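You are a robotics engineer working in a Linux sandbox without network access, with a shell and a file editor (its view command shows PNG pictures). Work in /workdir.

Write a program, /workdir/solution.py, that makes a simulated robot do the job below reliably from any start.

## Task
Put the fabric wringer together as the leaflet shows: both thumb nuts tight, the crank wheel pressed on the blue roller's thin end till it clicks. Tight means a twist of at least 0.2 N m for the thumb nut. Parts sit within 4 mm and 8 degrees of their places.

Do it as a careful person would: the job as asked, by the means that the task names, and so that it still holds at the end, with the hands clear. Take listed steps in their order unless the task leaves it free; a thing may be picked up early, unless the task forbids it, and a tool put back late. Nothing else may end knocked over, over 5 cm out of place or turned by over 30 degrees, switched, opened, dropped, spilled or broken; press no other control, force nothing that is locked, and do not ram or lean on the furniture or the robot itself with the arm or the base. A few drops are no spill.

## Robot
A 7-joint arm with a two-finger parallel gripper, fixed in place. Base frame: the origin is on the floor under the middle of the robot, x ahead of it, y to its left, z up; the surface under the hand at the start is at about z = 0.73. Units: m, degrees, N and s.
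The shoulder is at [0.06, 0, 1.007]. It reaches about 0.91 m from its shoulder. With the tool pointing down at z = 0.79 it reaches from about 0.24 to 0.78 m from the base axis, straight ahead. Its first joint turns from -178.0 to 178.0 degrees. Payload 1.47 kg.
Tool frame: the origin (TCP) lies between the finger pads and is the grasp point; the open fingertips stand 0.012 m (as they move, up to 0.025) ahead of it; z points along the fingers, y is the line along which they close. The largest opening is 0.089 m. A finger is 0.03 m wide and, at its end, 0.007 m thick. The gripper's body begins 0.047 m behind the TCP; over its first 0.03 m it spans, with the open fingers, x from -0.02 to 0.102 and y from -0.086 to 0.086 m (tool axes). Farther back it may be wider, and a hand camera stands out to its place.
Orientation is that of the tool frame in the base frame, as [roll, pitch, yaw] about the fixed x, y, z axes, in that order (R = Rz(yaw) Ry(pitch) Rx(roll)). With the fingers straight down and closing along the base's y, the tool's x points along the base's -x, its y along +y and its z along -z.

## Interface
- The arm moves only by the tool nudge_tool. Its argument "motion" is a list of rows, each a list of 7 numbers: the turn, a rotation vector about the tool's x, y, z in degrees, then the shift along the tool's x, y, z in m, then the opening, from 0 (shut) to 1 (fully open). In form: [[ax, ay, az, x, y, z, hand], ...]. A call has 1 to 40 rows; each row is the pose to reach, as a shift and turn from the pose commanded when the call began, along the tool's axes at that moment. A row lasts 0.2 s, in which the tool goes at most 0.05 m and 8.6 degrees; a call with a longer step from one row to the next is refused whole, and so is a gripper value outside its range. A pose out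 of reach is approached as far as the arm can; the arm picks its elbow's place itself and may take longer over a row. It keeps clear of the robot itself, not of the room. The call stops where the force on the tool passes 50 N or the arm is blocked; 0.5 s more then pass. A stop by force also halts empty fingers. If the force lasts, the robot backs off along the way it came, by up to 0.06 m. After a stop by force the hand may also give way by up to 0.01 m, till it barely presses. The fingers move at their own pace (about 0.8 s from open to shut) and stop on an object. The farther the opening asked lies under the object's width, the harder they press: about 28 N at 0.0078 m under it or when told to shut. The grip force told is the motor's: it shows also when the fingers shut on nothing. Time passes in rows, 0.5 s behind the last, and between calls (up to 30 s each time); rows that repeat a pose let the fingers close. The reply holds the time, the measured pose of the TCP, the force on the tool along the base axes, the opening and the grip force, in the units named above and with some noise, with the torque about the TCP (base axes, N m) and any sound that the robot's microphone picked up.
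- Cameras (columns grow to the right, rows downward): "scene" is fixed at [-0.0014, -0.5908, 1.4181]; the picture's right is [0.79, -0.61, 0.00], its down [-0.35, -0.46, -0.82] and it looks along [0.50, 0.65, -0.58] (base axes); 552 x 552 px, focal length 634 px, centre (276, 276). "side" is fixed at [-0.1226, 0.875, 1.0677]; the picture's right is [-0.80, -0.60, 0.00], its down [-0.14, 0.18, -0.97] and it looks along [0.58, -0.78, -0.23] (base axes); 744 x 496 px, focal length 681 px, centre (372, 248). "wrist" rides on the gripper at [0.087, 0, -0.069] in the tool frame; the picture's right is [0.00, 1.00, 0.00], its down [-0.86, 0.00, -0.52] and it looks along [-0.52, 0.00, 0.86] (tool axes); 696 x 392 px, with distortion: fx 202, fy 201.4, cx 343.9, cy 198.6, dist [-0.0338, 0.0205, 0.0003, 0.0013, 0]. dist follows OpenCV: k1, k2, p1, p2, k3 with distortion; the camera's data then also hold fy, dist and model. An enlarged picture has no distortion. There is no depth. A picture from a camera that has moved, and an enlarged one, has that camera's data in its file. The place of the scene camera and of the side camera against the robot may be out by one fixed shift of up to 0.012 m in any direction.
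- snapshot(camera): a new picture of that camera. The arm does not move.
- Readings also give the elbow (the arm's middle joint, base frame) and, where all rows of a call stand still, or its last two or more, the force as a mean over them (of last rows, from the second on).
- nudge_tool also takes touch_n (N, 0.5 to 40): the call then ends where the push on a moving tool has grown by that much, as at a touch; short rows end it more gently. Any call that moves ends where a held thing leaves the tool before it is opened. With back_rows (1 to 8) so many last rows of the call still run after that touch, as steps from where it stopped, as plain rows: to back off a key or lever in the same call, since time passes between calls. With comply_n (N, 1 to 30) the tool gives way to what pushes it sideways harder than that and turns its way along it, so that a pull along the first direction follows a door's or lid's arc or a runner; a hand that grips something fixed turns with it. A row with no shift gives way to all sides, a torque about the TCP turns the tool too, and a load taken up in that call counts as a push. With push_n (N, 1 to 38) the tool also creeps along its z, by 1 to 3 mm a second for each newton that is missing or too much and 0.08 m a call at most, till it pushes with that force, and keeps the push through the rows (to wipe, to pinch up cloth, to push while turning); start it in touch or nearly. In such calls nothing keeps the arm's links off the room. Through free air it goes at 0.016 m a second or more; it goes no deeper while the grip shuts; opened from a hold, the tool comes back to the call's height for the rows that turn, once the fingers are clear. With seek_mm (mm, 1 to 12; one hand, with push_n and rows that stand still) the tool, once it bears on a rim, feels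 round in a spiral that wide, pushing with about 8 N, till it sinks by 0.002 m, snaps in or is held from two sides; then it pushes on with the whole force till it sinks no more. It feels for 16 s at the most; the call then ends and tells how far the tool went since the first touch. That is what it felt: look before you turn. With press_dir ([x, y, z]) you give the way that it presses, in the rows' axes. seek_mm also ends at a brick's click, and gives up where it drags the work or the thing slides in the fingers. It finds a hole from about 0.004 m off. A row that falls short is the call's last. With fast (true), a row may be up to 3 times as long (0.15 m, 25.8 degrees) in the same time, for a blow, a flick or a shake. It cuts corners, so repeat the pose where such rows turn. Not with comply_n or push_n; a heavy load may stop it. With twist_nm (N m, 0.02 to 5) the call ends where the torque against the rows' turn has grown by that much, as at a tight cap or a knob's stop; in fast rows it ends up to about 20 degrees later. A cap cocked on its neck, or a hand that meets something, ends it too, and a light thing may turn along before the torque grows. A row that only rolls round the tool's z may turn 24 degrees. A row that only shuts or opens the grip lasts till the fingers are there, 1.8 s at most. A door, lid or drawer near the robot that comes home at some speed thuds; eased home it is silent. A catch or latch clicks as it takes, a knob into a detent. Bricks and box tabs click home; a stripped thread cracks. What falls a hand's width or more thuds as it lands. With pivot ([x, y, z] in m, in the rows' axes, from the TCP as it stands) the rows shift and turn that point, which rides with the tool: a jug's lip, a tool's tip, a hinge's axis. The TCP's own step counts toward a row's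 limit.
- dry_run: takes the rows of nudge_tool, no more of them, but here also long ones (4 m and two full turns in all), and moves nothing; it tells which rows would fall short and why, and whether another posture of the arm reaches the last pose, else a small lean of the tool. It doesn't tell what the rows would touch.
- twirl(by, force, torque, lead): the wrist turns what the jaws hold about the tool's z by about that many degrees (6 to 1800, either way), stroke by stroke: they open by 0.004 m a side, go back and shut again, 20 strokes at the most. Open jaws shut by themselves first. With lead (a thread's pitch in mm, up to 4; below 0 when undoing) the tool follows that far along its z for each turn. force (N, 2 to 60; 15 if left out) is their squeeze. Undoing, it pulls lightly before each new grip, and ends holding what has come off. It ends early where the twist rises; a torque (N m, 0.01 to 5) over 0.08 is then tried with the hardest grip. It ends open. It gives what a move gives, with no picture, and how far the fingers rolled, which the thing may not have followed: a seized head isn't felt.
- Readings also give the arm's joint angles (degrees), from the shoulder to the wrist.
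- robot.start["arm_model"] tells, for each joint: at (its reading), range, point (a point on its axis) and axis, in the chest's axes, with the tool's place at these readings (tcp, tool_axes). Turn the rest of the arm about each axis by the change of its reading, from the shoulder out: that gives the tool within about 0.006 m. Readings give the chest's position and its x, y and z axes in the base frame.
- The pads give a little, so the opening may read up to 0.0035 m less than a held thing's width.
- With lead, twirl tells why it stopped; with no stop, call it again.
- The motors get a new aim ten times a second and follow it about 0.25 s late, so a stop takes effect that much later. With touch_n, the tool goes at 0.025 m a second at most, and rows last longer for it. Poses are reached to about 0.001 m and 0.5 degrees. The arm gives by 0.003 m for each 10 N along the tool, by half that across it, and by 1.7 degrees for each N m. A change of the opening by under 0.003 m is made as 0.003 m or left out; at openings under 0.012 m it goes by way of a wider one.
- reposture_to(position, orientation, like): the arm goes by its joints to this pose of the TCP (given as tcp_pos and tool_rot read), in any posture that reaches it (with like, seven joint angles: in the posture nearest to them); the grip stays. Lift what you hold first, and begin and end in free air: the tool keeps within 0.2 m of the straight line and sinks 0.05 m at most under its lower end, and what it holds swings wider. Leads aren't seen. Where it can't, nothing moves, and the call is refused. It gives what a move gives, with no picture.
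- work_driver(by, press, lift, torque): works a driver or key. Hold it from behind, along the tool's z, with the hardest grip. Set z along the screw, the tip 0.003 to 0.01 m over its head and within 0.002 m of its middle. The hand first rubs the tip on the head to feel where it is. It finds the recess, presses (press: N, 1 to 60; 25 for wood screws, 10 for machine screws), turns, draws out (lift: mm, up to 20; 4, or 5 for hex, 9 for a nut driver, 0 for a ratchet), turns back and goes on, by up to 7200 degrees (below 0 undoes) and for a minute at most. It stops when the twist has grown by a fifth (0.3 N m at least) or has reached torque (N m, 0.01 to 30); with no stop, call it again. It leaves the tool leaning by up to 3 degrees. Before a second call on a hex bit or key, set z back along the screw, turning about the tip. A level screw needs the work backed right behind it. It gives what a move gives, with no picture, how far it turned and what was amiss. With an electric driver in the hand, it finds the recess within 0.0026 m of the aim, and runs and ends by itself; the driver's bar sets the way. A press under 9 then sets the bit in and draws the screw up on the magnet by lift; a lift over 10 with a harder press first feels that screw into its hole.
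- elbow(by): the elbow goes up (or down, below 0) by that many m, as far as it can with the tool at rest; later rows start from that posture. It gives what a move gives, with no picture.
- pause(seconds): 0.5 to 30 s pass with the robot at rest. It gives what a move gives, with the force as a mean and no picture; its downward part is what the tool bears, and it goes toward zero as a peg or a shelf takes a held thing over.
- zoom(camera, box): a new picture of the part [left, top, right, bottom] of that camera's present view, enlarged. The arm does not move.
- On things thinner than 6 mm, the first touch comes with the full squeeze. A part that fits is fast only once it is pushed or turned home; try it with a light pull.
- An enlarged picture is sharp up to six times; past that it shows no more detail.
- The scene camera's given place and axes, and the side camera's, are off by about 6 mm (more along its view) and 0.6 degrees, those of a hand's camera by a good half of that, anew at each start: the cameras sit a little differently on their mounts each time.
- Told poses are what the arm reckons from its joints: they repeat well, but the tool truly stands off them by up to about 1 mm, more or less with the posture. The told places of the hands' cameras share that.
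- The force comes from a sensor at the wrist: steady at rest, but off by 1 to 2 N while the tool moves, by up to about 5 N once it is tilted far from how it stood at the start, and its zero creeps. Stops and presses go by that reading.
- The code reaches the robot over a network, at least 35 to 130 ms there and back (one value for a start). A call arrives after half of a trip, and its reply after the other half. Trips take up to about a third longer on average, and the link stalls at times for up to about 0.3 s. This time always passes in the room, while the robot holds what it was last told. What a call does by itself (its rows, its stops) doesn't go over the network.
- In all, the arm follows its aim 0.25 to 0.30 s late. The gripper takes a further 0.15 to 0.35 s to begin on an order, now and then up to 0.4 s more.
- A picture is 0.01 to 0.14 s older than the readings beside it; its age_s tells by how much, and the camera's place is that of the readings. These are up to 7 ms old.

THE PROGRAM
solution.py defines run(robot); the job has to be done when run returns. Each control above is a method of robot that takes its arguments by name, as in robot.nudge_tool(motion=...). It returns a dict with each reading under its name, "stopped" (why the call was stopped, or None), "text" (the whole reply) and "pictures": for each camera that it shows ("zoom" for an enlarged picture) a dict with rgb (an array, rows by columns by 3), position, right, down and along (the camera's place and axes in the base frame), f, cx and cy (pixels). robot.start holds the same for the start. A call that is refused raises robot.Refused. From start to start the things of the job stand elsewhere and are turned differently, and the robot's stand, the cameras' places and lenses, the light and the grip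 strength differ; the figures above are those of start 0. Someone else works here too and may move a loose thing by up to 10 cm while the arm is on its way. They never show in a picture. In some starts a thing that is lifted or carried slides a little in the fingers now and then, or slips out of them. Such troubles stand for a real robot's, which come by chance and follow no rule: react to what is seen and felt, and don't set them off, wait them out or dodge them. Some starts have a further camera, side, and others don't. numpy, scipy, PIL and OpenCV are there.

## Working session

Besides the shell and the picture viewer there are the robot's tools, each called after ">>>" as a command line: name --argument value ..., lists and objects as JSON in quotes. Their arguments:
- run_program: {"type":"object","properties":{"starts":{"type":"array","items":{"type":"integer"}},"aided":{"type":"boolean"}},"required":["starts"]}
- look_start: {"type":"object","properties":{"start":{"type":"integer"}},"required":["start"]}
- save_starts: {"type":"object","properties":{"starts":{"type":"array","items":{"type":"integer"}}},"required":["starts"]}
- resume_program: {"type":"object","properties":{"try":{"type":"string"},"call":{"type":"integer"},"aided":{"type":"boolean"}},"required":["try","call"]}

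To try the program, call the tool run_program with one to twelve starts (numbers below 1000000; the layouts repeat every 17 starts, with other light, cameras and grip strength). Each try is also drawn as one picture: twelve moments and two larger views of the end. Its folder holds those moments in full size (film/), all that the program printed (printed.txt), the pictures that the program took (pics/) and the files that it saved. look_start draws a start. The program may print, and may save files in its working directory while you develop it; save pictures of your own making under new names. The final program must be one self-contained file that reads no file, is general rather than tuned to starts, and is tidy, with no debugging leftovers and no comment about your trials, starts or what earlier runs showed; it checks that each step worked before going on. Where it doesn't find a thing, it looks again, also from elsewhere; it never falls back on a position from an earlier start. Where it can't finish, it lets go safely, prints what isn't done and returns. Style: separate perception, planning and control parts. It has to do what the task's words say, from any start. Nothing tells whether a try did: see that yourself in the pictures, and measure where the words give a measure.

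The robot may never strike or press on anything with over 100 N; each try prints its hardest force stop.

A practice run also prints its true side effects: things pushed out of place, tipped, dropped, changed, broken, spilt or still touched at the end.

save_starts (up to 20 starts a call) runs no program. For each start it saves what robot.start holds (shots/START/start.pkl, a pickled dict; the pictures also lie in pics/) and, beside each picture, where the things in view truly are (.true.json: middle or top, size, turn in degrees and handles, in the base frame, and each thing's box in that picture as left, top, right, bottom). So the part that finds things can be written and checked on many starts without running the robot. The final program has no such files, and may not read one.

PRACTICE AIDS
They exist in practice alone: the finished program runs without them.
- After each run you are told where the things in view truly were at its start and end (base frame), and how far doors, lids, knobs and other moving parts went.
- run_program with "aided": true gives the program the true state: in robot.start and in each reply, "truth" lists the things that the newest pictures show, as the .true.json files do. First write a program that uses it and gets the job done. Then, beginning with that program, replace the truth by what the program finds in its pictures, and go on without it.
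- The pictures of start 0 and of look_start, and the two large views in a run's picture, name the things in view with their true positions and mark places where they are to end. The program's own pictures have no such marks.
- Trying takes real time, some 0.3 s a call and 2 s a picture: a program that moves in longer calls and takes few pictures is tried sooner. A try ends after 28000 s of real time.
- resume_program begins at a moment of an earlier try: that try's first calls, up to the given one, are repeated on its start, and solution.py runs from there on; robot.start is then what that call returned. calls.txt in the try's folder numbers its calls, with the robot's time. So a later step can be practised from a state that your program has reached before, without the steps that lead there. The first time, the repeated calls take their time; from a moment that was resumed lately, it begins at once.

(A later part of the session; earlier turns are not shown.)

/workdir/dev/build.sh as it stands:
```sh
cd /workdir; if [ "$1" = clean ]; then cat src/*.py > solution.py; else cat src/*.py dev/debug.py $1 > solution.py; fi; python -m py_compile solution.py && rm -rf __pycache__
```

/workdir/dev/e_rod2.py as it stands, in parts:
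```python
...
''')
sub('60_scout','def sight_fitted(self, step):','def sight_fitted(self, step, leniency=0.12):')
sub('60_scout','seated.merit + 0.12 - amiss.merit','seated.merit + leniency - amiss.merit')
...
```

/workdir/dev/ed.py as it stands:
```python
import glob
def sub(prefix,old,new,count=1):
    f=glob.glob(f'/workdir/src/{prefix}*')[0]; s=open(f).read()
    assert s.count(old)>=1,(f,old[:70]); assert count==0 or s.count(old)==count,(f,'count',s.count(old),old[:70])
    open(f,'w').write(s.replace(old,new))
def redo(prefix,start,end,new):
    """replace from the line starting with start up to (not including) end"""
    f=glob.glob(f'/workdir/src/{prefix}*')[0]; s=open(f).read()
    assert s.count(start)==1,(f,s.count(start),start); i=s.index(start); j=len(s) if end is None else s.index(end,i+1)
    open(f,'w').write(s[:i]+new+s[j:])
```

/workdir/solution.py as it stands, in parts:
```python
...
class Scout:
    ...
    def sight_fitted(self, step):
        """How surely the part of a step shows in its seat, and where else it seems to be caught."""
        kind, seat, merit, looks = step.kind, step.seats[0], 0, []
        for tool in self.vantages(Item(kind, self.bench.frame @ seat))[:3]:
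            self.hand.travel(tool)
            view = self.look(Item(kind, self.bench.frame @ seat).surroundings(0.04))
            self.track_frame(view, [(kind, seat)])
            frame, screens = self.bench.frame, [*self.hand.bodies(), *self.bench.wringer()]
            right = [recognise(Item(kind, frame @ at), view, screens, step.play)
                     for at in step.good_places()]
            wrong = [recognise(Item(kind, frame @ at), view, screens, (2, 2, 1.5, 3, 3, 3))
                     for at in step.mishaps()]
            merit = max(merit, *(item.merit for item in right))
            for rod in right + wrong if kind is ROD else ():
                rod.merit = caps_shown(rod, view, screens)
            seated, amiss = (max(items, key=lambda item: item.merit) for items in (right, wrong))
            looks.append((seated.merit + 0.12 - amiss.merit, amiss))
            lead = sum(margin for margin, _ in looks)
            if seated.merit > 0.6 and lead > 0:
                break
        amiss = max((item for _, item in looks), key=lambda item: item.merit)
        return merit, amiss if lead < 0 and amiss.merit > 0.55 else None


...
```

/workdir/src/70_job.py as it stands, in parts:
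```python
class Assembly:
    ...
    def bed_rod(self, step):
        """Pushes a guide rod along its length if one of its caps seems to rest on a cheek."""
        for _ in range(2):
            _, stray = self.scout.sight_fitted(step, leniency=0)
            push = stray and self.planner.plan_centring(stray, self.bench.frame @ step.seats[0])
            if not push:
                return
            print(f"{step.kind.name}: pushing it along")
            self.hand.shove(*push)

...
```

>>> resume_program --try "081_start9" --call 434 --aided true

```text
start 9: the program ran to its end; ended at 812 s after 98 calls; force stops 0; side effects: none; picture: runs/083_start9/film.png
truly, at the start (base frame, m): wringer frame middle [0.421, 0.355, 0.819], turned -44.0 degrees; drip pan middle [0.615, 0.082, 0.747], turned -44.0 degrees; blue drive roller middle [0.202, 0.553, 0.764], turned -134.0 degrees; white roller middle [0.245, 0.612, 0.764], turned -134.0 degrees; top bar middle [0.125, 0.489, 0.745], turned -44.0 degrees; brass bearing middle [0.425, 0.19, 0.748], turned 28.0 degrees; pressure block middle [0.486, 0.204, 0.752], turned -31.0 degrees; red spring middle [0.309, 0.314, 0.749], turned 108.0 degrees; guide rod middle [0.653, 0.163, 0.757], turned 46.0 degrees; brass bearing middle [0.265, 0.232, 0.748], turned -44.0 degrees; pressure block middle [0.292, 0.168, 0.752], turned 25.0 degrees; red spring middle [0.324, 0.141, 0.749], turned -152.0 degrees; guide rod middle [0.687, 0.198, 0.757], turned 46.0 degrees; thumb nut middle [0.464, 0.096, 0.746], turned -44.0 degrees; thumb nut middle [0.509, 0.053, 0.746], turned -44.0 degrees; crank wheel middle [0.574, -0.018, 0.767], turned -44.0 degrees
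truly, at the end (base frame, m): wringer frame middle [0.421, 0.355, 0.819], turned -44.0 degrees; drip pan middle [0.419, 0.355, 0.76], turned -44.0 degrees; blue drive roller middle [0.429, 0.348, 0.791], turned -134.0 degrees; white roller middle [0.422, 0.354, 0.827], turned 45.0 degrees; top bar middle [0.421, 0.356, 0.879], turned 136.0 degrees; brass bearing middle [0.496, 0.281, 0.775], turned -44.0 degrees; pressure block middle [0.345, 0.427, 0.847], turned 136.0 degrees; red spring middle [0.496, 0.282, 0.862], turned 39.0 degrees; guide rod middle [0.453, 0.386, 0.809], turned -134.0 degrees; brass bearing middle [0.345, 0.428, 0.775], turned -45.0 degrees; pressure block middle [0.496, 0.282, 0.847], turned -45.0 degrees; red spring middle [0.345, 0.427, 0.862], turned -140.0 degrees; guide rod middle [0.39, 0.322, 0.809], turned 46.0 degrees; thumb nut middle [0.464, 0.096, 0.746], turned -44.0 degrees; thumb nut middle [0.509, 0.053, 0.746], turned -44.0 degrees; crank wheel middle [0.603, -0.009, 0.767], turned -43.0 degrees
guide rod: pushing it along
guide rod: pushing it along
Not fitted: guide rod, guide rod, crank wheel
real 288 cpu 84
```

```bash
cd /workdir && grep "CAPS\|shoved\|FORCED\|SETBACK\|  !" runs/083_start9/log.txt | cut -c1-160; cd dev && python - <<'EOF'
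from ed import *
sub('70_job','leniency=0)','leniency=-0.05)')
sub('60_scout','''        """How surely the part of a step shows in its seat, and where else it seems to be caught."""
''','''        """How surely the part of a step shows in its seat, and where else it seems to be caught.

        leniency: by how much another place has to fit the pictures better than the seat.
        """
''')
EOF
cd .. && bash dev/build.sh clean && awk 'length>100' solution.py | wc -l && diff dev/solution_079.py solution.py; python -m pyflakes solution.py 2>&1 | head; cat dev/chk079.py | head -30
```

```text
454 673s FORCED OFFSET
460 681s   ! nudge_tool None out of reach, approached as far as the arm can: row 2 (row 2: the arm is stretched; short by 0.008 m and 0.0 degrees)
470 692s  CAPS 0.32/0.68 0.27/0.71 0.33/0.42
477 708s  shoved 25
480 712s  CAPS 0.70/0.46
483 715s  CAPS 0.71/0.46
502 768s FORCED OFFSET
518 790s  CAPS 0.37/0.67 0.38/0.69 0.45/0.71
524 803s  shoved 25
527 807s  CAPS 0.73/0.50
530 809s  CAPS 0.65/0.49
0
390a391
> ROD_CAPS = [Solid(cylinders=[cap]) for cap in ROD_ENDS[1::2]]
980a982,988
> def caps_shown(rod, view, screens):
>     """How well the worse of a rod's black caps shows: its shaft looks the same when it has slid."""
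>     return math.sqrt(min(Sighting.of(view, cap, rod.pose, screens=screens).presence()
>                          * coloured_share(view, "black", (cap, rod.pose), screens)
>                          for cap in ROD_CAPS))
> 
> 
1263a1272,1276
>     def blocks(self, item, step):
>         """Whether an item is caught in the way to a step's seat."""
>         offset = apply(inverse(self.frame), item.middle) - step.seats[0][:3, 3]
>         return np.hypot(*offset[:2]) < 0.015 and offset[2] > 0
> 
1672a1686,1702
>     def plan_centring(self, rod, seat):
>         """From where and to where the shut fingers push a rod's end to bring it home, or None."""
>         slide = (rod.middle - seat[:3, 3]) @ seat[:3, 2]
>         out = seat[:3, 2] * np.copysign(1, slide)
>         face, options = seat[:3, 3] + ROD.solid.bounds[1, 2] * out, []
>         for lean, tilt, yaw in itertools.product((-30, -15, 0, 10, 25), (0, 20, -20, 40, -40),
>                                                  (0, 90, 180, 270)):
>             axes = turn(np.cross(Z, out), lean) @ turn(out, tilt) @ downward(heading(out) + yaw)
>             tool = pose(face - 4 * MM * Z - fingertip(0) * axes[:, 2], axes)
>             points = apply(tool, hand_skin(0)) - face
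>             touching = points[np.linalg.norm(np.cross(points, out), axis=1) < 8 * MM]
>             end = shifted(tool, -(touching @ out).min() * out)
>             options.append((shifted(end, (abs(slide) + 0.01) * out), end))
>         costs = [self.efforts(push).max() + sum(self.crowding(tool, 0, None) for tool in push)
>                  for push in options]
>         return options[np.argmin(costs)] if np.isfinite(min(costs)) else None
> 
1790a1821,1825
>     def good_places(self):
>         """Where the part may lie when it is in its seat."""
>         slides = (0, 2.5, -2.5) if self.kind is ROD else (0,)
>         return [shifted(self.seats[0], slide * MM * X) for slide in slides]
> 
1798,1800c1833,1835
<         if self.kind is ROD:
<             caught += [pose(seat[:3, 3] + (e * 7 * MM, 0, 4 * MM), turn(Y, 2 * e) @ seat[:3, :3])
<                        for e in ENDS]
---
>         if self.kind is ROD:  # one of its caps may rest on a cheek
>             caught += [pose(seat[:3, 3] + (e * slide * MM, 0, 5.1 * MM),
>                             turn(Y, 2.8 * e) @ seat[:3, :3]) for e in ENDS for slide in (5, 8, 11)]
2122a2158,2165
>     def shove(self, start, end):
>         """Pushes a light thing along with the shut fingers, and draws them back."""
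>         self.arm.opening = 0.0
>         if not self.descend(start):
>             self.arm.feel(end, 6, 0.003)
>             self.move(start, stride=0.007)
>         self.rise()
> 
2438,2440c2481,2486
<     def sight_fitted(self, step):
<         """How surely the part of a step shows in its seat, and where else it seems to be caught."""
<         kind, seat, looks = step.kind, step.seats[0], []
---
>     def sight_fitted(self, step, leniency=0.12):
>         """How surely the part of a step shows in its seat, and where else it seems to be caught.
> 
>         leniency: by how much another place has to fit the pictures better than the seat.
>         """
>         kind, seat, merit, looks = step.kind, step.seats[0], 0, []
2446,2450c2492,2501
<             seated = recognise(Item(kind, frame @ seat), view, screens, step.play)
<             amiss = max((recognise(Item(kind, frame @ at), view, screens, (2, 2, 1.5, 3, 3, 3))
<                          for at in step.mishaps()), key=lambda item: item.merit)
<             looks.append((seated, amiss))
<             lead = sum(seated.merit + 0.12 - amiss.merit for seated, amiss in looks)
---
>             right = [recognise(Item(kind, frame @ at), view, screens, step.play)
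>                      for at in step.good_places()]
>             wrong = [recognise(Item(kind, frame @ at), view, screens, (2, 2, 1.5, 3, 3, 3))
>                      for at in step.mishaps()]
>             merit = max(merit, *(item.merit for item in right))
>             for rod in right + wrong if kind is ROD else ():
>                 rod.merit = caps_shown(rod, view, screens)
>             seated, amiss = (max(items, key=lambda item: item.merit) for items in (right, wrong))
>             looks.append((seated.merit + leniency - amiss.merit, amiss))
>             lead = sum(margin for margin, _ in looks)
2453,2454c2504,2505
<         seated, amiss = (max(items, key=lambda item: item.merit) for items in zip(*looks))
<         return seated.merit, amiss if lead < 0 and amiss.merit > 0.55 else None
---
>         amiss = max((item for _, item in looks), key=lambda item: item.merit)
>         return merit, amiss if lead < 0 and amiss.merit > 0.55 else None
2582a2634
>             items = [item for item in items if self.bench.blocks(item, step)] or items
2753a2806,2815
>     def bed_rod(self, step):
>         """Pushes a guide rod along its length if one of its caps seems to rest on a cheek."""
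>         for _ in range(2):
>             _, stray = self.scout.sight_fitted(step, leniency=-0.05)
>             push = stray and self.planner.plan_centring(stray, self.bench.frame @ step.seats[0])
>             if not push:
>                 return
>             print(f"{step.kind.name}: pushing it along")
>             self.hand.shove(*push)
> 
2855a2918,2919
>         elif step.kind is ROD:
>             self.bed_rod(step)
python3.13: No module named pyflakes
import numpy as np
# frame(x,y,yaw), then name:(x,y,z)
R={
188:((.437,.465,-45),dict(pan=[(.437,.465,.76)],blue=[(.443,.459,.791)],white=[(.438,.466,.827)],bar=[(.437,.466,.879)],bear=[(.363,.54,.775),(.511,.391,.775)],block=[(.511,.391,.847),(.362,.539,.847)],spring=[(.362,.539,.862),(.511,.39,.862)],rod=[(.469,.498,.809),(.405,.433,.809)],nut=[(.35,.527,.892),(.524,.403,.892)],wheel=[(.542,.36,.791)])),
189:((.609,.076,-179.6),dict(pan=[(.609,.076,.76)],blue=[(.6,.075,.791)],white=[(.609,.075,.827)],bar=[(.611,.076,.879)],bear=[(.714,.077,.775),(.504,.076,.775)],block=[(.504,.075,.847),(.714,.077,.847)],spring=[(.714,.078,.862),(.504,.075,.862)],rod=[(.611,.03,.809),(.609,.122,.809)],nut=[(.714,.094,.892),(.505,.058,.892)],wheel=[(.461,.074,.791)])),
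190:((.437,.465,-45),dict(pan=[(.438,.465,.76)],blue=[(.443,.459,.791)],white=[(.438,.465,.827)],bar=[(.437,.467,.879)],bear=[(.511,.391,.775),(.362,.54,.775)],block=[(.363,.54,.847),(.511,.391,.847)],spring=[(.363,.541,.862),(.511,.39,.862)],rod=[(.469,.497,.809),(.405,.433,.809)],nut=[(.35,.527,.892),(.524,.403,.892)],wheel=[(.542,.361,.791)])),
191:((.485,.43,-46),dict(pan=[(.485,.43,.76)],blue=[(.491,.424,.791)],white=[(.486,.43,.827)],bar=[(.484,.431,.879)],bear=[(.411,.506,.775),(.558,.355,.775)],block=[(.412,.506,.847),(.557,.354,.847)],spring=[(.412,.505,.862),(.557,.354,.862)],rod=[(.517,.462,.809),(.451,.398,.809)],nut=[(.57,.367,.892),(.399,.494,.892)],wheel=[(.587,.323,.791)])),
192:((.488,-.03,-90),dict(pan=[(.488,-.031,.76)],blue=[(.487,-.038,.791)],white=[(.489,-.031,.827)],bar=[(.488,-.031,.879)],bear=[(.488,.076,.775),(.487,-.134,.775)],block=[(.487,-.134,.847),(.488,.075,.847)],spring=[(.487,.075,.862),(.487,-.134,.862)],rod=[(.533,-.03,.809),(.442,-.03,.809)],nut=[(.471,.075,.892),(.505,-.135,.892)],wheel=[(.487,-.178,.791)])),
193:((.543,-.153,-89.3),dict(pan=[(.544,-.154,.76)],blue=[(.543,-.162,.791)],white=[(.544,-.153,.827)],bar=[(.543,-.154,.879)],bear=[(.542,-.048,.775),(.545,-.258,.775)],block=[(.543,-.258,.847),(.541,-.048,.847)],spring=[(.541,-.048,.862),(.543,-.258,.862)],rod=[(.588,-.153,.809),(.497,-.154,.809)],nut=[(.525,-.049,.892),(.562,-.258,.892)],wheel=[(.544,-.301,.791)])),
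194:((.404,-.302,-135.6),dict(pan=[(.404,-.301,.76)],blue=[(.398,-.308,.791)],white=[(.405,-.302,.827)],bar=[(.405,-.302,.879)],bear=[(.329,-.375,.775),(.479,-.228,.775)],block=[(.479,-.229,.847),(.329,-.375,.847)],spring=[(.478,-.229,.862),(.328,-.376,.862)],rod=[(.436,-.335,.809),(.372,-.268,.809)],nut=[(.467,-.216,.892),(.341,-.388,.892)],wheel=[(.298,-.406,.791)])),
195:((.421,.482,-40.5),dict(pan=[(.42,.482,.76)],blue=[(.428,.476,.791)],white=[(.422,.483,.827)],bar=[(.422,.483,.879)],bear=[(.342,.55,.775),(.501,.414,.775)],block=[(.501,.414,.847),(.342,.55,.847)],spring=[(.501,.413,.862),(.341,.55,.862)],rod=[(.45,.517,.809),(.392,.448,.809)],nut=[(.513,.427,.892),(.33,.537,.892)],wheel=[(.535,.386,.791)])),
196:((.421,.355,-44),dict(pan=[(.421,.355,.76)],blue=[(.426,.348,.791)],white=[(.421,.356,.827)],bar=[(.421,.355,.879)],bear=[(.496,.282,.775),(.345,.428,.775)],block=[(.345,.428,.847),(.496,.282,.847)],spring=[(.495,.281,.862),(.344,.428,.862)],rod=[(.449,.39,.814),(.389,.322,.809)],nut=[(.333,.416,.892),(.508,.294,.892)],wheel=[(.526,.251,.791)])),
197:((.477,.432,-45.3),dict(pan=[(.477,.432,.76)],blue=[(.483,.426,.791)],white=[(.477,.432,.827)],bar=[(.477,.432,.879)],bear=[(.402,.506,.775),(.55,.357,.775)],block=[(.403,.506,.847),(.55,.357,.847)],spring=[(.55,.356,.862),(.402,.506,.862)],rod=[(.509,.463,.809),(.444,.4,.809)],nut=[(.39,.494,.892),(.563,.369,.892)],wheel=[(.581,.326,.791)]))}
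E=(1,-1)
S=dict(pan=[(0,0,760)],blue=[(9,0,791)],white=[(0,0,827)],bar=[(0,0,879)],bear=[(e*105,0,775) for e in E],block=[(e*105,0,847) for e in E],spring=[(e*105,0,862) for e in E],rod=[(0,e*45.5,809) for e in E],nut=[(e*105,e*17.5,892) for e in E],wheel=[(148,0,791)])
for n,((x,y,a),P) in R.items():
    c,s=np.cos(np.radians(a)),np.sin(np.radians(a)); out=[]
    for k,ps in P.items():
        for p in ps:
            d=np.array([c*(p[0]-x)+s*(p[1]-y),-s*(p[0]-x)+c*(p[1]-y),p[2]])*1e3
            out.append((min(np.linalg.norm(d-q) for q in S[k]),k))
    print(n,[(k,round(float(e),1)) for e,k in sorted(out)[::-1][:2]])
```

```bash
cd /workdir && cp solution.py dev/solution_084.py && rm -rf dev/src_084 && cp -r src dev/src_084 && md5sum solution.py && grep -c "_D\.\|pickle\|open(" solution.py
```

```text
f89453365618c2d2e7c6fb789f11610f  solution.py
0
```

>>> run_program --starts '[198,199,200,201,202,203,204,205,206,207]'

```text
start 198: the program ran to its end; ended at 1050 s after 667 calls; force stops 0; side effects: none; picture: runs/084_start198/film.png
truly, at the start (base frame, m): wringer frame middle [0.638, 0.02, 0.819], turned -90.0 degrees; drip pan middle [0.578, -0.31, 0.747], turned -90.0 degrees; blue drive roller middle [0.628, 0.315, 0.764], turned -180.0 degrees; white roller middle [0.7, 0.325, 0.764], turned -180.0 degrees; top bar middle [0.528, 0.325, 0.745], turned -90.0 degrees; brass bearing middle [0.44, 0.068, 0.748], turned 88.0 degrees; pressure block middle [0.608, -0.131, 0.752], turned -12.0 degrees; red spring middle [0.436, -0.01, 0.749], turned -144.0 degrees; guide rod middle [0.663, -0.28, 0.757], turned 0.0 degrees; brass bearing middle [0.537, 0.134, 0.748], turned -62.0 degrees; pressure block middle [0.433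, 0.108, 0.752], turned -115.0 degrees; red spring middle [0.571, -0.131, 0.749], turned -43.0 degrees; guide rod middle [0.711, -0.28, 0.757], turned 0.0 degrees; thumb nut middle [0.49, 0.043, 0.746], turned -26.0 degrees; thumb nut middle [0.417, -0.133, 0.746], turned 32.0 degrees; crank wheel middle [0.478, -0.35, 0.767], turned -90.0 degrees
truly, at the end (base frame, m): wringer frame middle [0.638, 0.02, 0.819], turned -90.0 degrees; drip pan middle [0.638, 0.021, 0.76], turned 90.0 degrees; blue drive roller middle [0.638, 0.011, 0.791], turned -180.0 degrees; white roller middle [0.637, 0.019, 0.827], turned 180.0 degrees; top bar middle [0.541, 0.097, 0.745], turned -99.0 degrees; brass bearing middle [0.638, 0.125, 0.775], turned 90.0 degrees; pressure block middle [0.639, 0.126, 0.847], turned 90.0 degrees; red spring middle [0.639, -0.084, 0.862], turned -136.0 degrees; guide rod middle [0.663, -0.28, 0.757], turned 0.0 degrees; brass bearing middle [0.638, -0.084, 0.775], turned -90.0 degrees; pressure block middle [0.639, -0.085, 0.847], turned -90.0 degrees; red spring middle [0.639, 0.125, 0.862], turned 74.0 degrees; guide rod middle [0.711, -0.28, 0.757], turned 0.0 degrees; thumb nut middle [0.489, 0.043, 0.746], turned -28.0 degrees; thumb nut middle [0.417, -0.133, 0.746], turned 32.0 degrees; crank wheel middle [0.448, -0.394, 0.767], turned -90.0 degrees
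top bar: the part left the fingers
top bar: the hand can't get at it
top bar: the hand can't get at it
top bar: the hand can't get at it
top bar: it isn't in its place
top bar: the hand can't get at it
top bar: the hand can't get at it
top bar: it isn't where it was seen
top bar: the hand can't get at it
Not fitted: top bar, thumb nut, thumb nut, guide rod, guide rod, crank wheel

start 199: the program ran to its end; ended at 1256 s after 612 calls; force stops 0; side effects: none; picture: runs/084_start199/film.png
truly, at the start (base frame, m): wringer frame middle [0.494, 0.342, 0.819], turned 41.0 degrees; drip pan middle [0.628, 0.119, 0.747], turned -45.0 degrees; blue drive roller middle [0.221, 0.596, 0.764], turned -135.0 degrees; white roller middle [0.265, 0.654, 0.764], turned -135.0 degrees; top bar middle [0.144, 0.532, 0.745], turned -45.0 degrees; brass bearing middle [0.269, 0.371, 0.748], turned -42.0 degrees; pressure block middle [0.363, 0.419, 0.752], turned -179.0 degrees; red spring middle [0.377, 0.185, 0.749], turned -125.0 degrees; guide rod middle [0.667, 0.2, 0.757], turned 45.0 degrees; brass bearing middle [0.332, 0.344, 0.748], turned 23.0 degrees; pressure block middle [0.294, 0.404, 0.752], turned 28.0 degrees; red spring middle [0.521, 0.231, 0.749], turned 146.0 degrees; guide rod middle [0.701, 0.234, 0.757], turned 45.0 degrees; thumb nut middle [0.237, 0.308, 0.746], turned 175.0 degrees; thumb nut middle [0.521, 0.091, 0.746], turned -45.0 degrees; crank wheel middle [0.585, 0.02, 0.767], turned -45.0 degrees
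truly, at the end (base frame, m): wringer frame middle [0.468, 0.319, 0.819], turned 45.0 degrees; drip pan middle [0.467, 0.32, 0.76], turned 45.0 degrees; blue drive roller middle [0.474, 0.325, 0.791], turned -45.0 degrees; white roller middle [0.466, 0.318, 0.827], turned 135.0 degrees; top bar middle [0.469, 0.319, 0.879], turned -135.0 degrees; brass bearing middle [0.394, 0.244, 0.775], turned -135.0 degrees; pressure block middle [0.543, 0.392, 0.847], turned 45.0 degrees; red spring middle [0.543, 0.392, 0.862], turned 176.0 degrees; guide rod middle [0.436, 0.351, 0.809], turned -45.0 degrees; brass bearing middle [0.542, 0.393, 0.775], turned -135.0 degrees; pressure block middle [0.393, 0.244, 0.847], turned -135.0 degrees; red spring middle [0.394, 0.244, 0.862], turned 66.0 degrees; guide rod middle [0.501, 0.287, 0.809], turned 135.0 degrees; thumb nut middle [0.406, 0.232, 0.892], turned 139.0 degrees; thumb nut middle [0.53, 0.405, 0.892], turned -37.0 degrees; crank wheel middle [0.573, 0.423, 0.791], turned 135.0 degrees
drip pan: the part left the fingers
drip pan: it doesn't lie in the fingers as it should
drip pan: it isn't where it was seen
The wringer is assembled.

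start 200: the program ran to its end; ended at 1178 s after 573 calls; force stops 0; side effects: none; picture: runs/084_start200/film.png
truly, at the start (base frame, m): wringer frame middle [0.438, 0.408, 0.819], turned -46.0 degrees; drip pan middle [0.626, 0.13, 0.747], turned -46.0 degrees; blue drive roller middle [0.225, 0.612, 0.764], turned -136.0 degrees; white roller middle [0.269, 0.669, 0.764], turned -136.0 degrees; top bar middle [0.146, 0.549, 0.745], turned -46.0 degrees; brass bearing middle [0.489, 0.233, 0.748], turned 63.0 degrees; pressure block middle [0.253, 0.378, 0.752], turned 126.0 degrees; red spring middle [0.302, 0.23, 0.749], turned 148.0 degrees; guide rod middle [0.666, 0.211, 0.757], turned 44.0 degrees; brass bearing middle [0.261, 0.295, 0.748], turned 93.0 degrees; pressure block middle [0.324, 0.344, 0.752], turned -77.0 degrees; red spring middle [0.422, 0.255, 0.749], turned -41.0 degrees; guide rod middle [0.7, 0.245, 0.757], turned 44.0 degrees; thumb nut middle [0.398, 0.322, 0.746], turned 37.0 degrees; thumb nut middle [0.35, 0.183, 0.746], turned 83.0 degrees; crank wheel middle [0.583, 0.032, 0.767], turned -46.0 degrees
truly, at the end (base frame, m): wringer frame middle [0.438, 0.408, 0.819], turned -46.0 degrees; drip pan middle [0.438, 0.408, 0.76], turned 135.0 degrees; blue drive roller middle [0.444, 0.402, 0.791], turned -136.0 degrees; white roller middle [0.439, 0.409, 0.827], turned -136.0 degrees; top bar middle [0.438, 0.408, 0.879], turned -46.0 degrees; brass bearing middle [0.364, 0.483, 0.775], turned 134.0 degrees; pressure block middle [0.511, 0.333, 0.847], turned 135.0 degrees; red spring middle [0.365, 0.483, 0.862], turned 148.0 degrees; guide rod middle [0.47, 0.44, 0.809], turned -136.0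 degrees; brass bearing middle [0.512, 0.333, 0.775], turned 136.0 degrees; pressure block middle [0.365, 0.484, 0.847], turned -45.0 degrees; red spring middle [0.51, 0.333, 0.862], turned -1.0 degrees; guide rod middle [0.406, 0.376, 0.809], turned 44.0 degrees; thumb nut middle [0.352, 0.471, 0.892], turned -180.0 degrees; thumb nut middle [0.524, 0.345, 0.892], turned 74.0 degrees; crank wheel middle [0.542, 0.302, 0.791], turned 44.0 degrees
drip pan: the part left the fingers
The wringer is assembled.

start 201: the program ran to its end; ended at 1213 s after 610 calls; force stops 0; side effects: none; picture: runs/084_start201/film.png
truly, at the start (base frame, m): wringer frame middle [0.474, 0.442, 0.819], turned -44.0 degrees; drip pan middle [0.668, 0.168, 0.747], turned -44.0 degrees; blue drive roller middle [0.256, 0.641, 0.764], turned -134.0 degrees; white roller middle [0.299, 0.699, 0.764], turned -134.0 degrees; top bar middle [0.179, 0.576, 0.745], turned -44.0 degrees; brass bearing middle [0.239, 0.435, 0.748], turned -81.0 degrees; pressure block middle [0.35, 0.287, 0.752], turned 154.0 degrees; red spring middle [0.547, 0.302, 0.749], turned 76.0 degrees; guide rod middle [0.706, 0.25, 0.757], turned 46.0 degrees; brass bearing middle [0.459, 0.318, 0.748], turned -99.0 degrees; pressure block middle [0.316, 0.44, 0.752], turned -125.0 degrees; red spring middle [0.317, 0.324, 0.749], turned 6.0 degrees; guide rod middle [0.74, 0.284, 0.757], turned 46.0 degrees; thumb nut middle [0.364, 0.216, 0.743], turned 132.0 degrees; thumb nut middle [0.429, 0.178, 0.746], turned 55.0 degrees; crank wheel middle [0.627, 0.069, 0.767], turned -44.0 degrees
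truly, at the end (base frame, m): wringer frame middle [0.474, 0.442, 0.819], turned -44.0 degrees; drip pan middle [0.474, 0.443, 0.76], turned 136.0 degrees; blue drive roller middle [0.481, 0.436, 0.791], turned -134.0 degrees; white roller middle [0.475, 0.442, 0.827], turned -134.0 degrees; top bar middle [0.474, 0.442, 0.879], turned -44.0 degrees; brass bearing middle [0.549, 0.369, 0.775], turned -44.0 degrees; pressure block middle [0.549, 0.368, 0.847], turned 136.0 degrees; red spring middle [0.399, 0.515, 0.862], turned -174.0 degrees; guide rod middle [0.507, 0.474, 0.809], turned 45.0 degrees; brass bearing middle [0.399, 0.515, 0.775], turned -44.0 degrees; pressure block middle [0.399, 0.515, 0.847], turned 136.0 degrees; red spring middle [0.549, 0.367, 0.862], turned 2.0 degrees; guide rod middle [0.442, 0.408, 0.809], turned 46.0 degrees; thumb nut middle [0.387, 0.503, 0.892], turned 22.0 degrees; thumb nut middle [0.562, 0.381, 0.892], turned 43.0 degrees; crank wheel middle [0.581, 0.339, 0.791], turned -134.0 degrees
bearing: the part left the fingers
The wringer is assembled.

start 202: the program ran to its end; ended at 1170 s after 549 calls; force stops 0; side effects: none; picture: runs/084_start202/film.png
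truly, at the start (base frame, m): wringer frame middle [0.402, 0.501, 0.819], turned -45.0 degrees; drip pan middle [0.593, 0.225, 0.747], turned -45.0 degrees; blue drive roller middle [0.186, 0.702, 0.764], turned -135.0 degrees; white roller middle [0.23, 0.76, 0.764], turned -135.0 degrees; top bar middle [0.108, 0.639, 0.745], turned -45.0 degrees; brass bearing middle [0.269, 0.356, 0.748], turned 133.0 degrees; pressure block middle [0.296, 0.32, 0.752], turned 166.0 degrees; red spring middle [0.126, 0.461, 0.749], turned -169.0 degrees; guide rod middle [0.632, 0.306, 0.757], turned 45.0 degrees; brass bearing middle [0.36, 0.26, 0.748], turned -53.0 degrees; pressure block middle [0.269, 0.487, 0.752], turned 128.0 degrees; red spring middle [0.419, 0.319, 0.749], turned 9.0 degrees; guide rod middle [0.665, 0.34, 0.757], turned 45.0 degrees; thumb nut middle [0.313, 0.454, 0.746], turned -58.0 degrees; thumb nut middle [0.486, 0.197, 0.746], turned -45.0 degrees; crank wheel middle [0.55, 0.126, 0.767], turned -45.0 degrees
truly, at the end (base frame, m): wringer frame middle [0.402, 0.501, 0.819], turned -45.0 degrees; drip pan middle [0.402, 0.499, 0.76], turned 135.0 degrees; blue drive roller middle [0.408, 0.494, 0.791], turned -135.0 degrees; white roller middle [0.402, 0.502, 0.827], turned -135.0 degrees; top bar middle [0.402, 0.5, 0.879], turned -45.0 degrees; brass bearing middle [0.327, 0.575, 0.775], turned -45.0 degrees; pressure block middle [0.475, 0.426, 0.847], turned 135.0 degrees; red spring middle [0.475, 0.426, 0.862], turned 144.0 degrees; guide rod middle [0.433, 0.532, 0.809], turned 45.0 degrees; brass bearing middle [0.476, 0.427, 0.775], turned -45.0 degrees; pressure block middle [0.327, 0.575, 0.847], turned -45.0 degrees; red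 spring middle [0.327, 0.574, 0.862], turned 32.0 degrees; guide rod middle [0.37, 0.468, 0.809], turned 45.0 degrees; thumb nut middle [0.315, 0.563, 0.892], turned 144.0 degrees; thumb nut middle [0.488, 0.439, 0.892], turned -46.0 degrees; crank wheel middle [0.506, 0.396, 0.791], turned -135.0 degrees
The wringer is assembled.

start 203: the program ran to its end; ended at 1271 s after 635 calls; force stops 0; side effects: none; picture: runs/084_start203/film.png
truly, at the start (base frame, m): wringer frame middle [0.464, 0.313, 0.819], turned -46.0 degrees; drip pan middle [0.652, 0.035, 0.747], turned -46.0 degrees; blue drive roller middle [0.251, 0.517, 0.764], turned -136.0 degrees; white roller middle [0.295, 0.575, 0.764], turned -136.0 degrees; top bar middle [0.172, 0.455, 0.745], turned -46.0 degrees; brass bearing middle [0.219, 0.264, 0.748], turned 54.0 degrees; pressure block middle [0.421, 0.066, 0.752], turned -129.0 degrees; red spring middle [0.318, 0.312, 0.749], turned -164.0 degrees; guide rod middle [0.692, 0.116, 0.757], turned 44.0 degrees; brass bearing middle [0.379, 0.108, 0.748], turned 56.0 degrees; pressure block middle [0.26, 0.304, 0.752], turned 61.0 degrees; red spring middle [0.462, 0.168, 0.749], turned 22.0 degrees; guide rod middle [0.726, 0.15, 0.757], turned 44.0 degrees; thumb nut middle [0.558, 0.188, 0.746], turned -149.0 degrees; thumb nut middle [0.321, 0.127, 0.742], turned 90.0 degrees; crank wheel middle [0.608, -0.063, 0.767], turned -46.0 degrees
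truly, at the end (base frame, m): wringer frame middle [0.464, 0.313, 0.819], turned -46.0 degrees; drip pan middle [0.465, 0.313, 0.76], turned -46.0 degrees; blue drive roller middle [0.47, 0.307, 0.791], turned -135.0 degrees; white roller middle [0.465, 0.314, 0.827], turned 44.0 degrees; top bar middle [0.464, 0.314, 0.879], turned 135.0 degrees; brass bearing middle [0.39, 0.389, 0.775], turned -46.0 degrees; pressure block middle [0.537, 0.238, 0.847], turned -46.0 degrees; red spring middle [0.39, 0.388, 0.862], turned 155.0 degrees; guide rod middle [0.496, 0.345, 0.809], turned 44.0 degrees; brass bearing middle [0.538, 0.239, 0.775], turned 134.0 degrees; pressure block middle [0.39, 0.388, 0.847], turned 134.0 degrees; red spring middle [0.537, 0.238, 0.862], turned 60.0 degrees; guide rod middle [0.432, 0.281, 0.809], turned 44.0 degrees; thumb nut middle [0.55, 0.25, 0.892], turned -100.0 degrees; thumb nut middle [0.378, 0.376, 0.892], turned -43.0 degrees; crank wheel middle [0.568, 0.207, 0.791], turned 45.0 degrees
spring: it has slid in the fingers
top bar: the fingers met something on the way down
top bar: it isn't where it was seen
The wringer is assembled.

start 204: the program ran to its end; ended at 1297 s after 644 calls; force stops 0; side effects: none; picture: runs/084_start204/film.png
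truly, at the start (base frame, m): wringer frame middle [0.499, 0.102, 0.819], turned -90.0 degrees; drip pan middle [0.438, -0.228, 0.747], turned -90.0 degrees; blue drive roller middle [0.489, 0.397, 0.764], turned 180.0 degrees; white roller middle [0.561, 0.407, 0.764], turned 180.0 degrees; top bar middle [0.389, 0.407, 0.745], turned -90.0 degrees; brass bearing middle [0.404, 0.214, 0.748], turned -45.0 degrees; pressure block middle [0.28, 0.197, 0.752], turned 60.0 degrees; red spring middle [0.292, 0.11, 0.749], turned -168.0 degrees; guide rod middle [0.523, -0.198, 0.757], turned 0.0 degrees; brass bearing middle [0.298, 0.074, 0.748], turned -68.0 degrees; pressure block middle [0.393, 0.116, 0.752], turned -91.0 degrees; red spring middle [0.482, -0.05, 0.749], turned -165.0 degrees; guide rod middle [0.571, -0.198, 0.757], turned 0.0 degrees; thumb nut middle [0.408, -0.019, 0.746], turned -84.0 degrees; thumb nut middle [0.343, -0.172, 0.746], turned -90.0 degrees; crank wheel middle [0.295, -0.039, 0.767], turned -177.0 degrees
truly, at the end (base frame, m): wringer frame middle [0.499, 0.102, 0.819], turned -90.0 degrees; drip pan middle [0.498, 0.102, 0.76], turned 90.0 degrees; blue drive roller middle [0.498, 0.094, 0.791], turned 180.0 degrees; white roller middle [0.499, 0.102, 0.827], turned 180.0 degrees; top bar middle [0.498, 0.103, 0.879], turned -90.0 degrees; brass bearing middle [0.498, -0.003, 0.775], turned -90.0 degrees; pressure block middle [0.498, -0.003, 0.847], turned 90.0 degrees; red spring middle [0.499, -0.003, 0.862], turned 166.0 degrees; guide rod middle [0.544, 0.103, 0.809], turned -180.0 degrees; brass bearing middle [0.499, 0.208, 0.775], turned -90.0 degrees; pressure block middle [0.498, 0.207, 0.847], turned 90.0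 degrees; guide rod middle [0.453, 0.103, 0.809], turned 0.0 degrees; thumb nut middle [0.481, 0.207, 0.892], turned 59.0 degrees; thumb nut middle [0.516, -0.003, 0.892], turned -90.0 degrees; crank wheel middle [0.498, -0.046, 0.791], turned 0.0 degrees; beige work board middle [0.454, 0.102, 0.734], turned -90.0 degrees
pressure block: it has slid in the fingers
pressure block: it has slid in the fingers
pressure block: it has slid in the fingers
The wringer is assembled.

start 205: the program ran to its end; ended at 1258 s after 605 calls; force stops 0; side effects: none; picture: runs/084_start205/film.png
truly, at the start (base frame, m): wringer frame middle [0.437, 0.465, 0.819], turned -45.0 degrees; drip pan middle [0.628, 0.189, 0.747], turned -45.0 degrees; blue drive roller middle [0.221, 0.667, 0.764], turned -135.0 degrees; white roller middle [0.265, 0.725, 0.764], turned -135.0 degrees; top bar middle [0.144, 0.603, 0.745], turned -45.0 degrees; brass bearing middle [0.351, 0.33, 0.748], turned -163.0 degrees; pressure block middle [0.261, 0.483, 0.752], turned -38.0 degrees; red spring middle [0.342, 0.419, 0.749], turned 141.0 degrees; guide rod middle [0.667, 0.271, 0.757], turned 45.0 degrees; brass bearing middle [0.264, 0.346, 0.748], turned 5.0 degrees; pressure block middle [0.45, 0.301, 0.752], turned -148.0 degrees; red spring middle [0.391, 0.375, 0.749], turned 88.0 degrees; guide rod middle [0.701, 0.305, 0.757], turned 45.0 degrees; thumb nut middle [0.343, 0.252, 0.746], turned -48.0 degrees; thumb nut middle [0.421, 0.247, 0.746], turned 165.0 degrees; crank wheel middle [0.585, 0.091, 0.767], turned -45.0 degrees
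truly, at the end (base frame, m): wringer frame middle [0.437, 0.465, 0.819], turned -45.0 degrees; drip pan middle [0.438, 0.466, 0.76], turned 135.0 degrees; blue drive roller middle [0.443, 0.459, 0.791], turned -135.0 degrees; white roller middle [0.438, 0.464, 0.827], turned -135.0 degrees; top bar middle [0.436, 0.466, 0.879], turned -45.0 degrees; brass bearing middle [0.511, 0.391, 0.775], turned 135.0 degrees; pressure block middle [0.512, 0.391, 0.847], turned -45.0 degrees; red spring middle [0.512, 0.392, 0.862], turned 77.0 degrees; guide rod middle [0.469, 0.497, 0.809], turned 45.0 degrees; brass bearing middle [0.362, 0.539, 0.775], turned -45.0 degrees; pressure block middle [0.363, 0.54, 0.847], turned 135.0 degrees; red spring middle [0.363, 0.541, 0.862], turned 30.0 degrees; guide rod middle [0.405, 0.432, 0.809], turned 45.0 degrees; thumb nut middle [0.35, 0.527, 0.892], turned -33.0 degrees; thumb nut middle [0.524, 0.403, 0.892], turned 156.0 degrees; crank wheel middle [0.542, 0.36, 0.791], turned -135.0 degrees
pressure block: it has slid in the fingers
guide rod: it isn't where it was seen
The wringer is assembled.

start 206: the program ran to its end; ended at 1311 s after 777 calls; force stops 0; side effects: none; picture: runs/084_start206/film.png
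truly, at the start (base frame, m): wringer frame middle [0.61, 0.076, 0.819], turned -179.0 degrees; drip pan middle [0.587, -0.34, 0.747], turned -91.0 degrees; blue drive roller middle [0.645, 0.284, 0.764], turned 179.0 degrees; white roller middle [0.717, 0.293, 0.764], turned 179.0 degrees; top bar middle [0.545, 0.296, 0.745], turned -91.0 degrees; brass bearing middle [0.45, 0.059, 0.748], turned 42.0 degrees; pressure block middle [0.451, 0.14, 0.752], turned -154.0 degrees; red spring middle [0.576, -0.177, 0.749], turned 109.0 degrees; guide rod middle [0.673, -0.311, 0.757], turned -1.0 degrees; brass bearing middle [0.56, -0.038, 0.748], turned -5.0 degrees; pressure block middle [0.642, -0.103, 0.752], turned 96.0 degrees; red spring middle [0.405, -0.127, 0.74], turned 167.0 degrees; guide rod middle [0.721, -0.312, 0.757], turned -1.0 degrees; thumb nut middle [0.54, -0.09, 0.746], turned 111.0 degrees; thumb nut middle [0.429, 0.002, 0.746], turned -61.0 degrees; crank wheel middle [0.487, -0.379, 0.767], turned -91.0 degrees
truly, at the end (base frame, m): wringer frame middle [0.609, 0.076, 0.819], turned -179.0 degrees; drip pan middle [0.61, 0.075, 0.76], turned 1.0 degrees; blue drive roller middle [0.6, 0.075, 0.791], turned 90.0 degrees; white roller middle [0.608, 0.075, 0.827], turned 91.0 degrees; top bar middle [0.61, 0.076, 0.879], turned -179.0 degrees; brass bearing middle [0.715, 0.076, 0.775], turned 1.0 degrees; pressure block middle [0.715, 0.077, 0.847], turned -179.0 degrees; red spring middle [0.715, 0.077, 0.862], turned -80.0 degrees; guide rod middle [0.673, -0.311, 0.757], turned -1.0 degrees; brass bearing middle [0.504, 0.075, 0.775], turned -179.0 degrees; pressure block middle [0.504, 0.075, 0.847], turned -179.0 degrees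; red spring middle [0.505, 0.076, 0.862], turned -75.0 degrees; guide rod middle [0.721, -0.312, 0.757], turned -1.0 degrees; thumb nut middle [0.505, 0.057, 0.892], turned 87.0 degrees; thumb nut middle [0.213, 0.004, 0.053], turned -68.0 degrees; crank wheel middle [0.487, -0.379, 0.767], turned -91.0 degrees
drip pan: the part left the fingers
spring: the part left the fingers
thumb nut: the part left the fingers
thumb nut: it is nowhere to be seen
thumb nut: it is nowhere to be seen
thumb nut: it is nowhere to be seen
thumb nut: it is nowhere to be seen
thumb nut: it is nowhere to be seen
thumb nut: it is nowhere to be seen
thumb nut: it is nowhere to be seen
thumb nut: it is nowhere to be seen
thumb nut: it is nowhere to be seen
Not fitted: thumb nut, guide rod, guide rod, crank wheel

start 207: the program ran to its end; ended at 1119 s after 544 calls; force stops 0; side effects: none; picture: runs/084_start207/film.png
truly, at the start (base frame, m): wringer frame middle [0.437, 0.465, 0.819], turned -45.0 degrees; drip pan middle [0.628, 0.189, 0.747], turned -45.0 degrees; blue drive roller middle [0.221, 0.667, 0.764], turned -135.0 degrees; white roller middle [0.265, 0.725, 0.764], turned -135.0 degrees; top bar middle [0.144, 0.603, 0.745], turned -45.0 degrees; brass bearing middle [0.322, 0.276, 0.748], turned 129.0 degrees; pressure block middle [0.39, 0.204, 0.752], turned 25.0 degrees; red spring middle [0.243, 0.424, 0.749], turned -4.0 degrees; guide rod middle [0.667, 0.271, 0.757], turned 45.0 degrees; brass bearing middle [0.277, 0.338, 0.748], turned 147.0 degrees; pressure block middle [0.32, 0.364, 0.752], turned -51.0 degrees; red spring middle [0.442, 0.315, 0.749], turned -128.0 degrees; guide rod middle [0.701, 0.305, 0.757], turned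 45.0 degrees; thumb nut middle [0.535, 0.325, 0.746], turned -50.0 degrees; thumb nut middle [0.521, 0.162, 0.746], turned -45.0 degrees; crank wheel middle [0.585, 0.091, 0.767], turned -45.0 degrees
truly, at the end (base frame, m): wringer frame middle [0.437, 0.465, 0.819], turned -45.0 degrees; drip pan middle [0.438, 0.465, 0.76], turned 135.0 degrees; blue drive roller middle [0.443, 0.459, 0.791], turned -135.0 degrees; white roller middle [0.437, 0.466, 0.827], turned -135.0 degrees; top bar middle [0.436, 0.466, 0.879], turned -45.0 degrees; brass bearing middle [0.362, 0.54, 0.775], turned 135.0 degrees; pressure block middle [0.362, 0.539, 0.847], turned -45.0 degrees; red spring middle [0.362, 0.539, 0.862], turned -30.0 degrees; guide rod middle [0.468, 0.497, 0.809], turned 45.0 degrees; brass bearing middle [0.511, 0.392, 0.775], turned 135.0 degrees; pressure block middle [0.511, 0.391, 0.847], turned -45.0 degrees; red spring middle [0.51, 0.391, 0.862], turned -90.0 degrees; guide rod middle [0.405, 0.433, 0.809], turned 45.0 degrees; thumb nut middle [0.35, 0.527, 0.892], turned 54.0 degrees; thumb nut middle [0.524, 0.403, 0.892], turned -47.0 degrees; crank wheel middle [0.542, 0.36, 0.791], turned 45.0 degrees
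The wringer is assembled.
```

View /workdir/runs/084_start198/film.png

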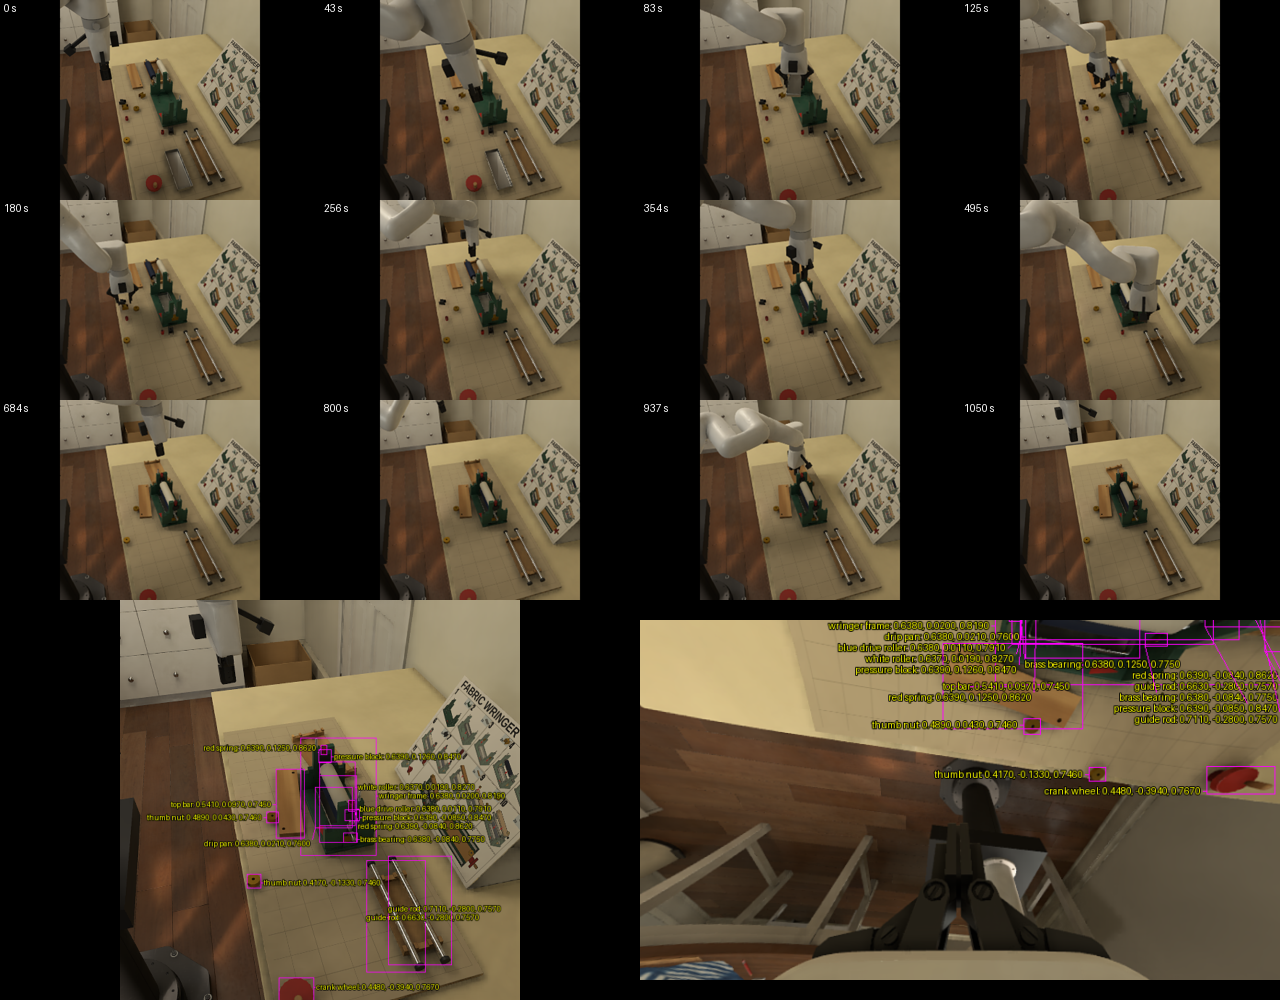

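```bash
cd /workdir && cat dev/clean.py && cat dev/sheet.py && grep -n "left the\|heard" runs/084_start198/calls.txt | head; grep -n "left the\|heard" runs/084_start206/calls.txt | head -20; sed -n 400,404p runs/084_start198/calls.txt | cut -c1-300; ls runs/084_start198
```

```text
exec(open('/workdir/dev/rv.py').read())
class Clean:
    """zoom pictures of any run, by call number"""
    def __init__(s,name):
        s.d='/workdir/runs/'+name
        ns=[int(l.split()[0]) for l in open(s.d+'/calls.txt') if l.split()[-1]=='zoom']
        fs=sorted(glob.glob(s.d+'/pics/*_zoom.png'),key=lambda f:int(f.split('/')[-1].split('_')[0]))
        s.f=dict(zip(ns,fs[-len(ns):])); s.mount=np.eye(4); s.balance=None
        w=json.load(open(s.d+'/pics/000_wrist.json')); s.w=w
    def view(s,n):
        j=json.load(open(s.f[n][:-3]+'json')); j['rgb']=cv2.imread(s.f[n])[:,:,::-1].copy()
        return View(j,s.mount,s.balance)
import glob,cv2,numpy as np,sys
d='runs/'+sys.argv[1]; t0,t1=float(sys.argv[2]),float(sys.argv[3]); most=int(sys.argv[4]) if len(sys.argv)>4 else 16
calls=[l.split() for l in open(d+'/calls.txt')]
zt=[(float(c[1]),int(c[0])) for c in calls if c[-1]=='zoom']
files=sorted(glob.glob(d+'/pics/*_zoom.png'),key=lambda f:int(f.split('/')[-1].split('_')[0]))
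sel=[(t,n,f) for (t,n),f in zip(zt,files[-len(zt):]) if t0<=t<=t1][:most]
tiles=[]
for t,n,f in sel:
    im=cv2.imread(f); im=np.clip(im*1.3,0,255).astype(np.uint8); k=min(348/im.shape[1],196/im.shape[0]); im=cv2.resize(im,None,fx=k,fy=k,interpolation=cv2.INTER_AREA)
    T=np.zeros((196,348,3),np.uint8); T[:im.shape[0],:im.shape[1]]=im[:196,:348]; cv2.putText(T,f'{t:.0f}s #{n}',(4,16),0,.55,(255,0,255),2); tiles.append(T)
while len(tiles)%4: tiles.append(np.zeros((196,348,3),np.uint8))
cv2.imwrite('dev/sheet.png',np.vstack([np.hstack(tiles[i:i+4]) for i in range(0,len(tiles),4)]))
400 608.1 s dry_run
401 611.6 s nudge_tool
402 611.7 s zoom
403 612.6 s dry_run
404 616.0 s nudge_tool
calls.txt
film
film.png
pics
printed.txt
solution.py
```

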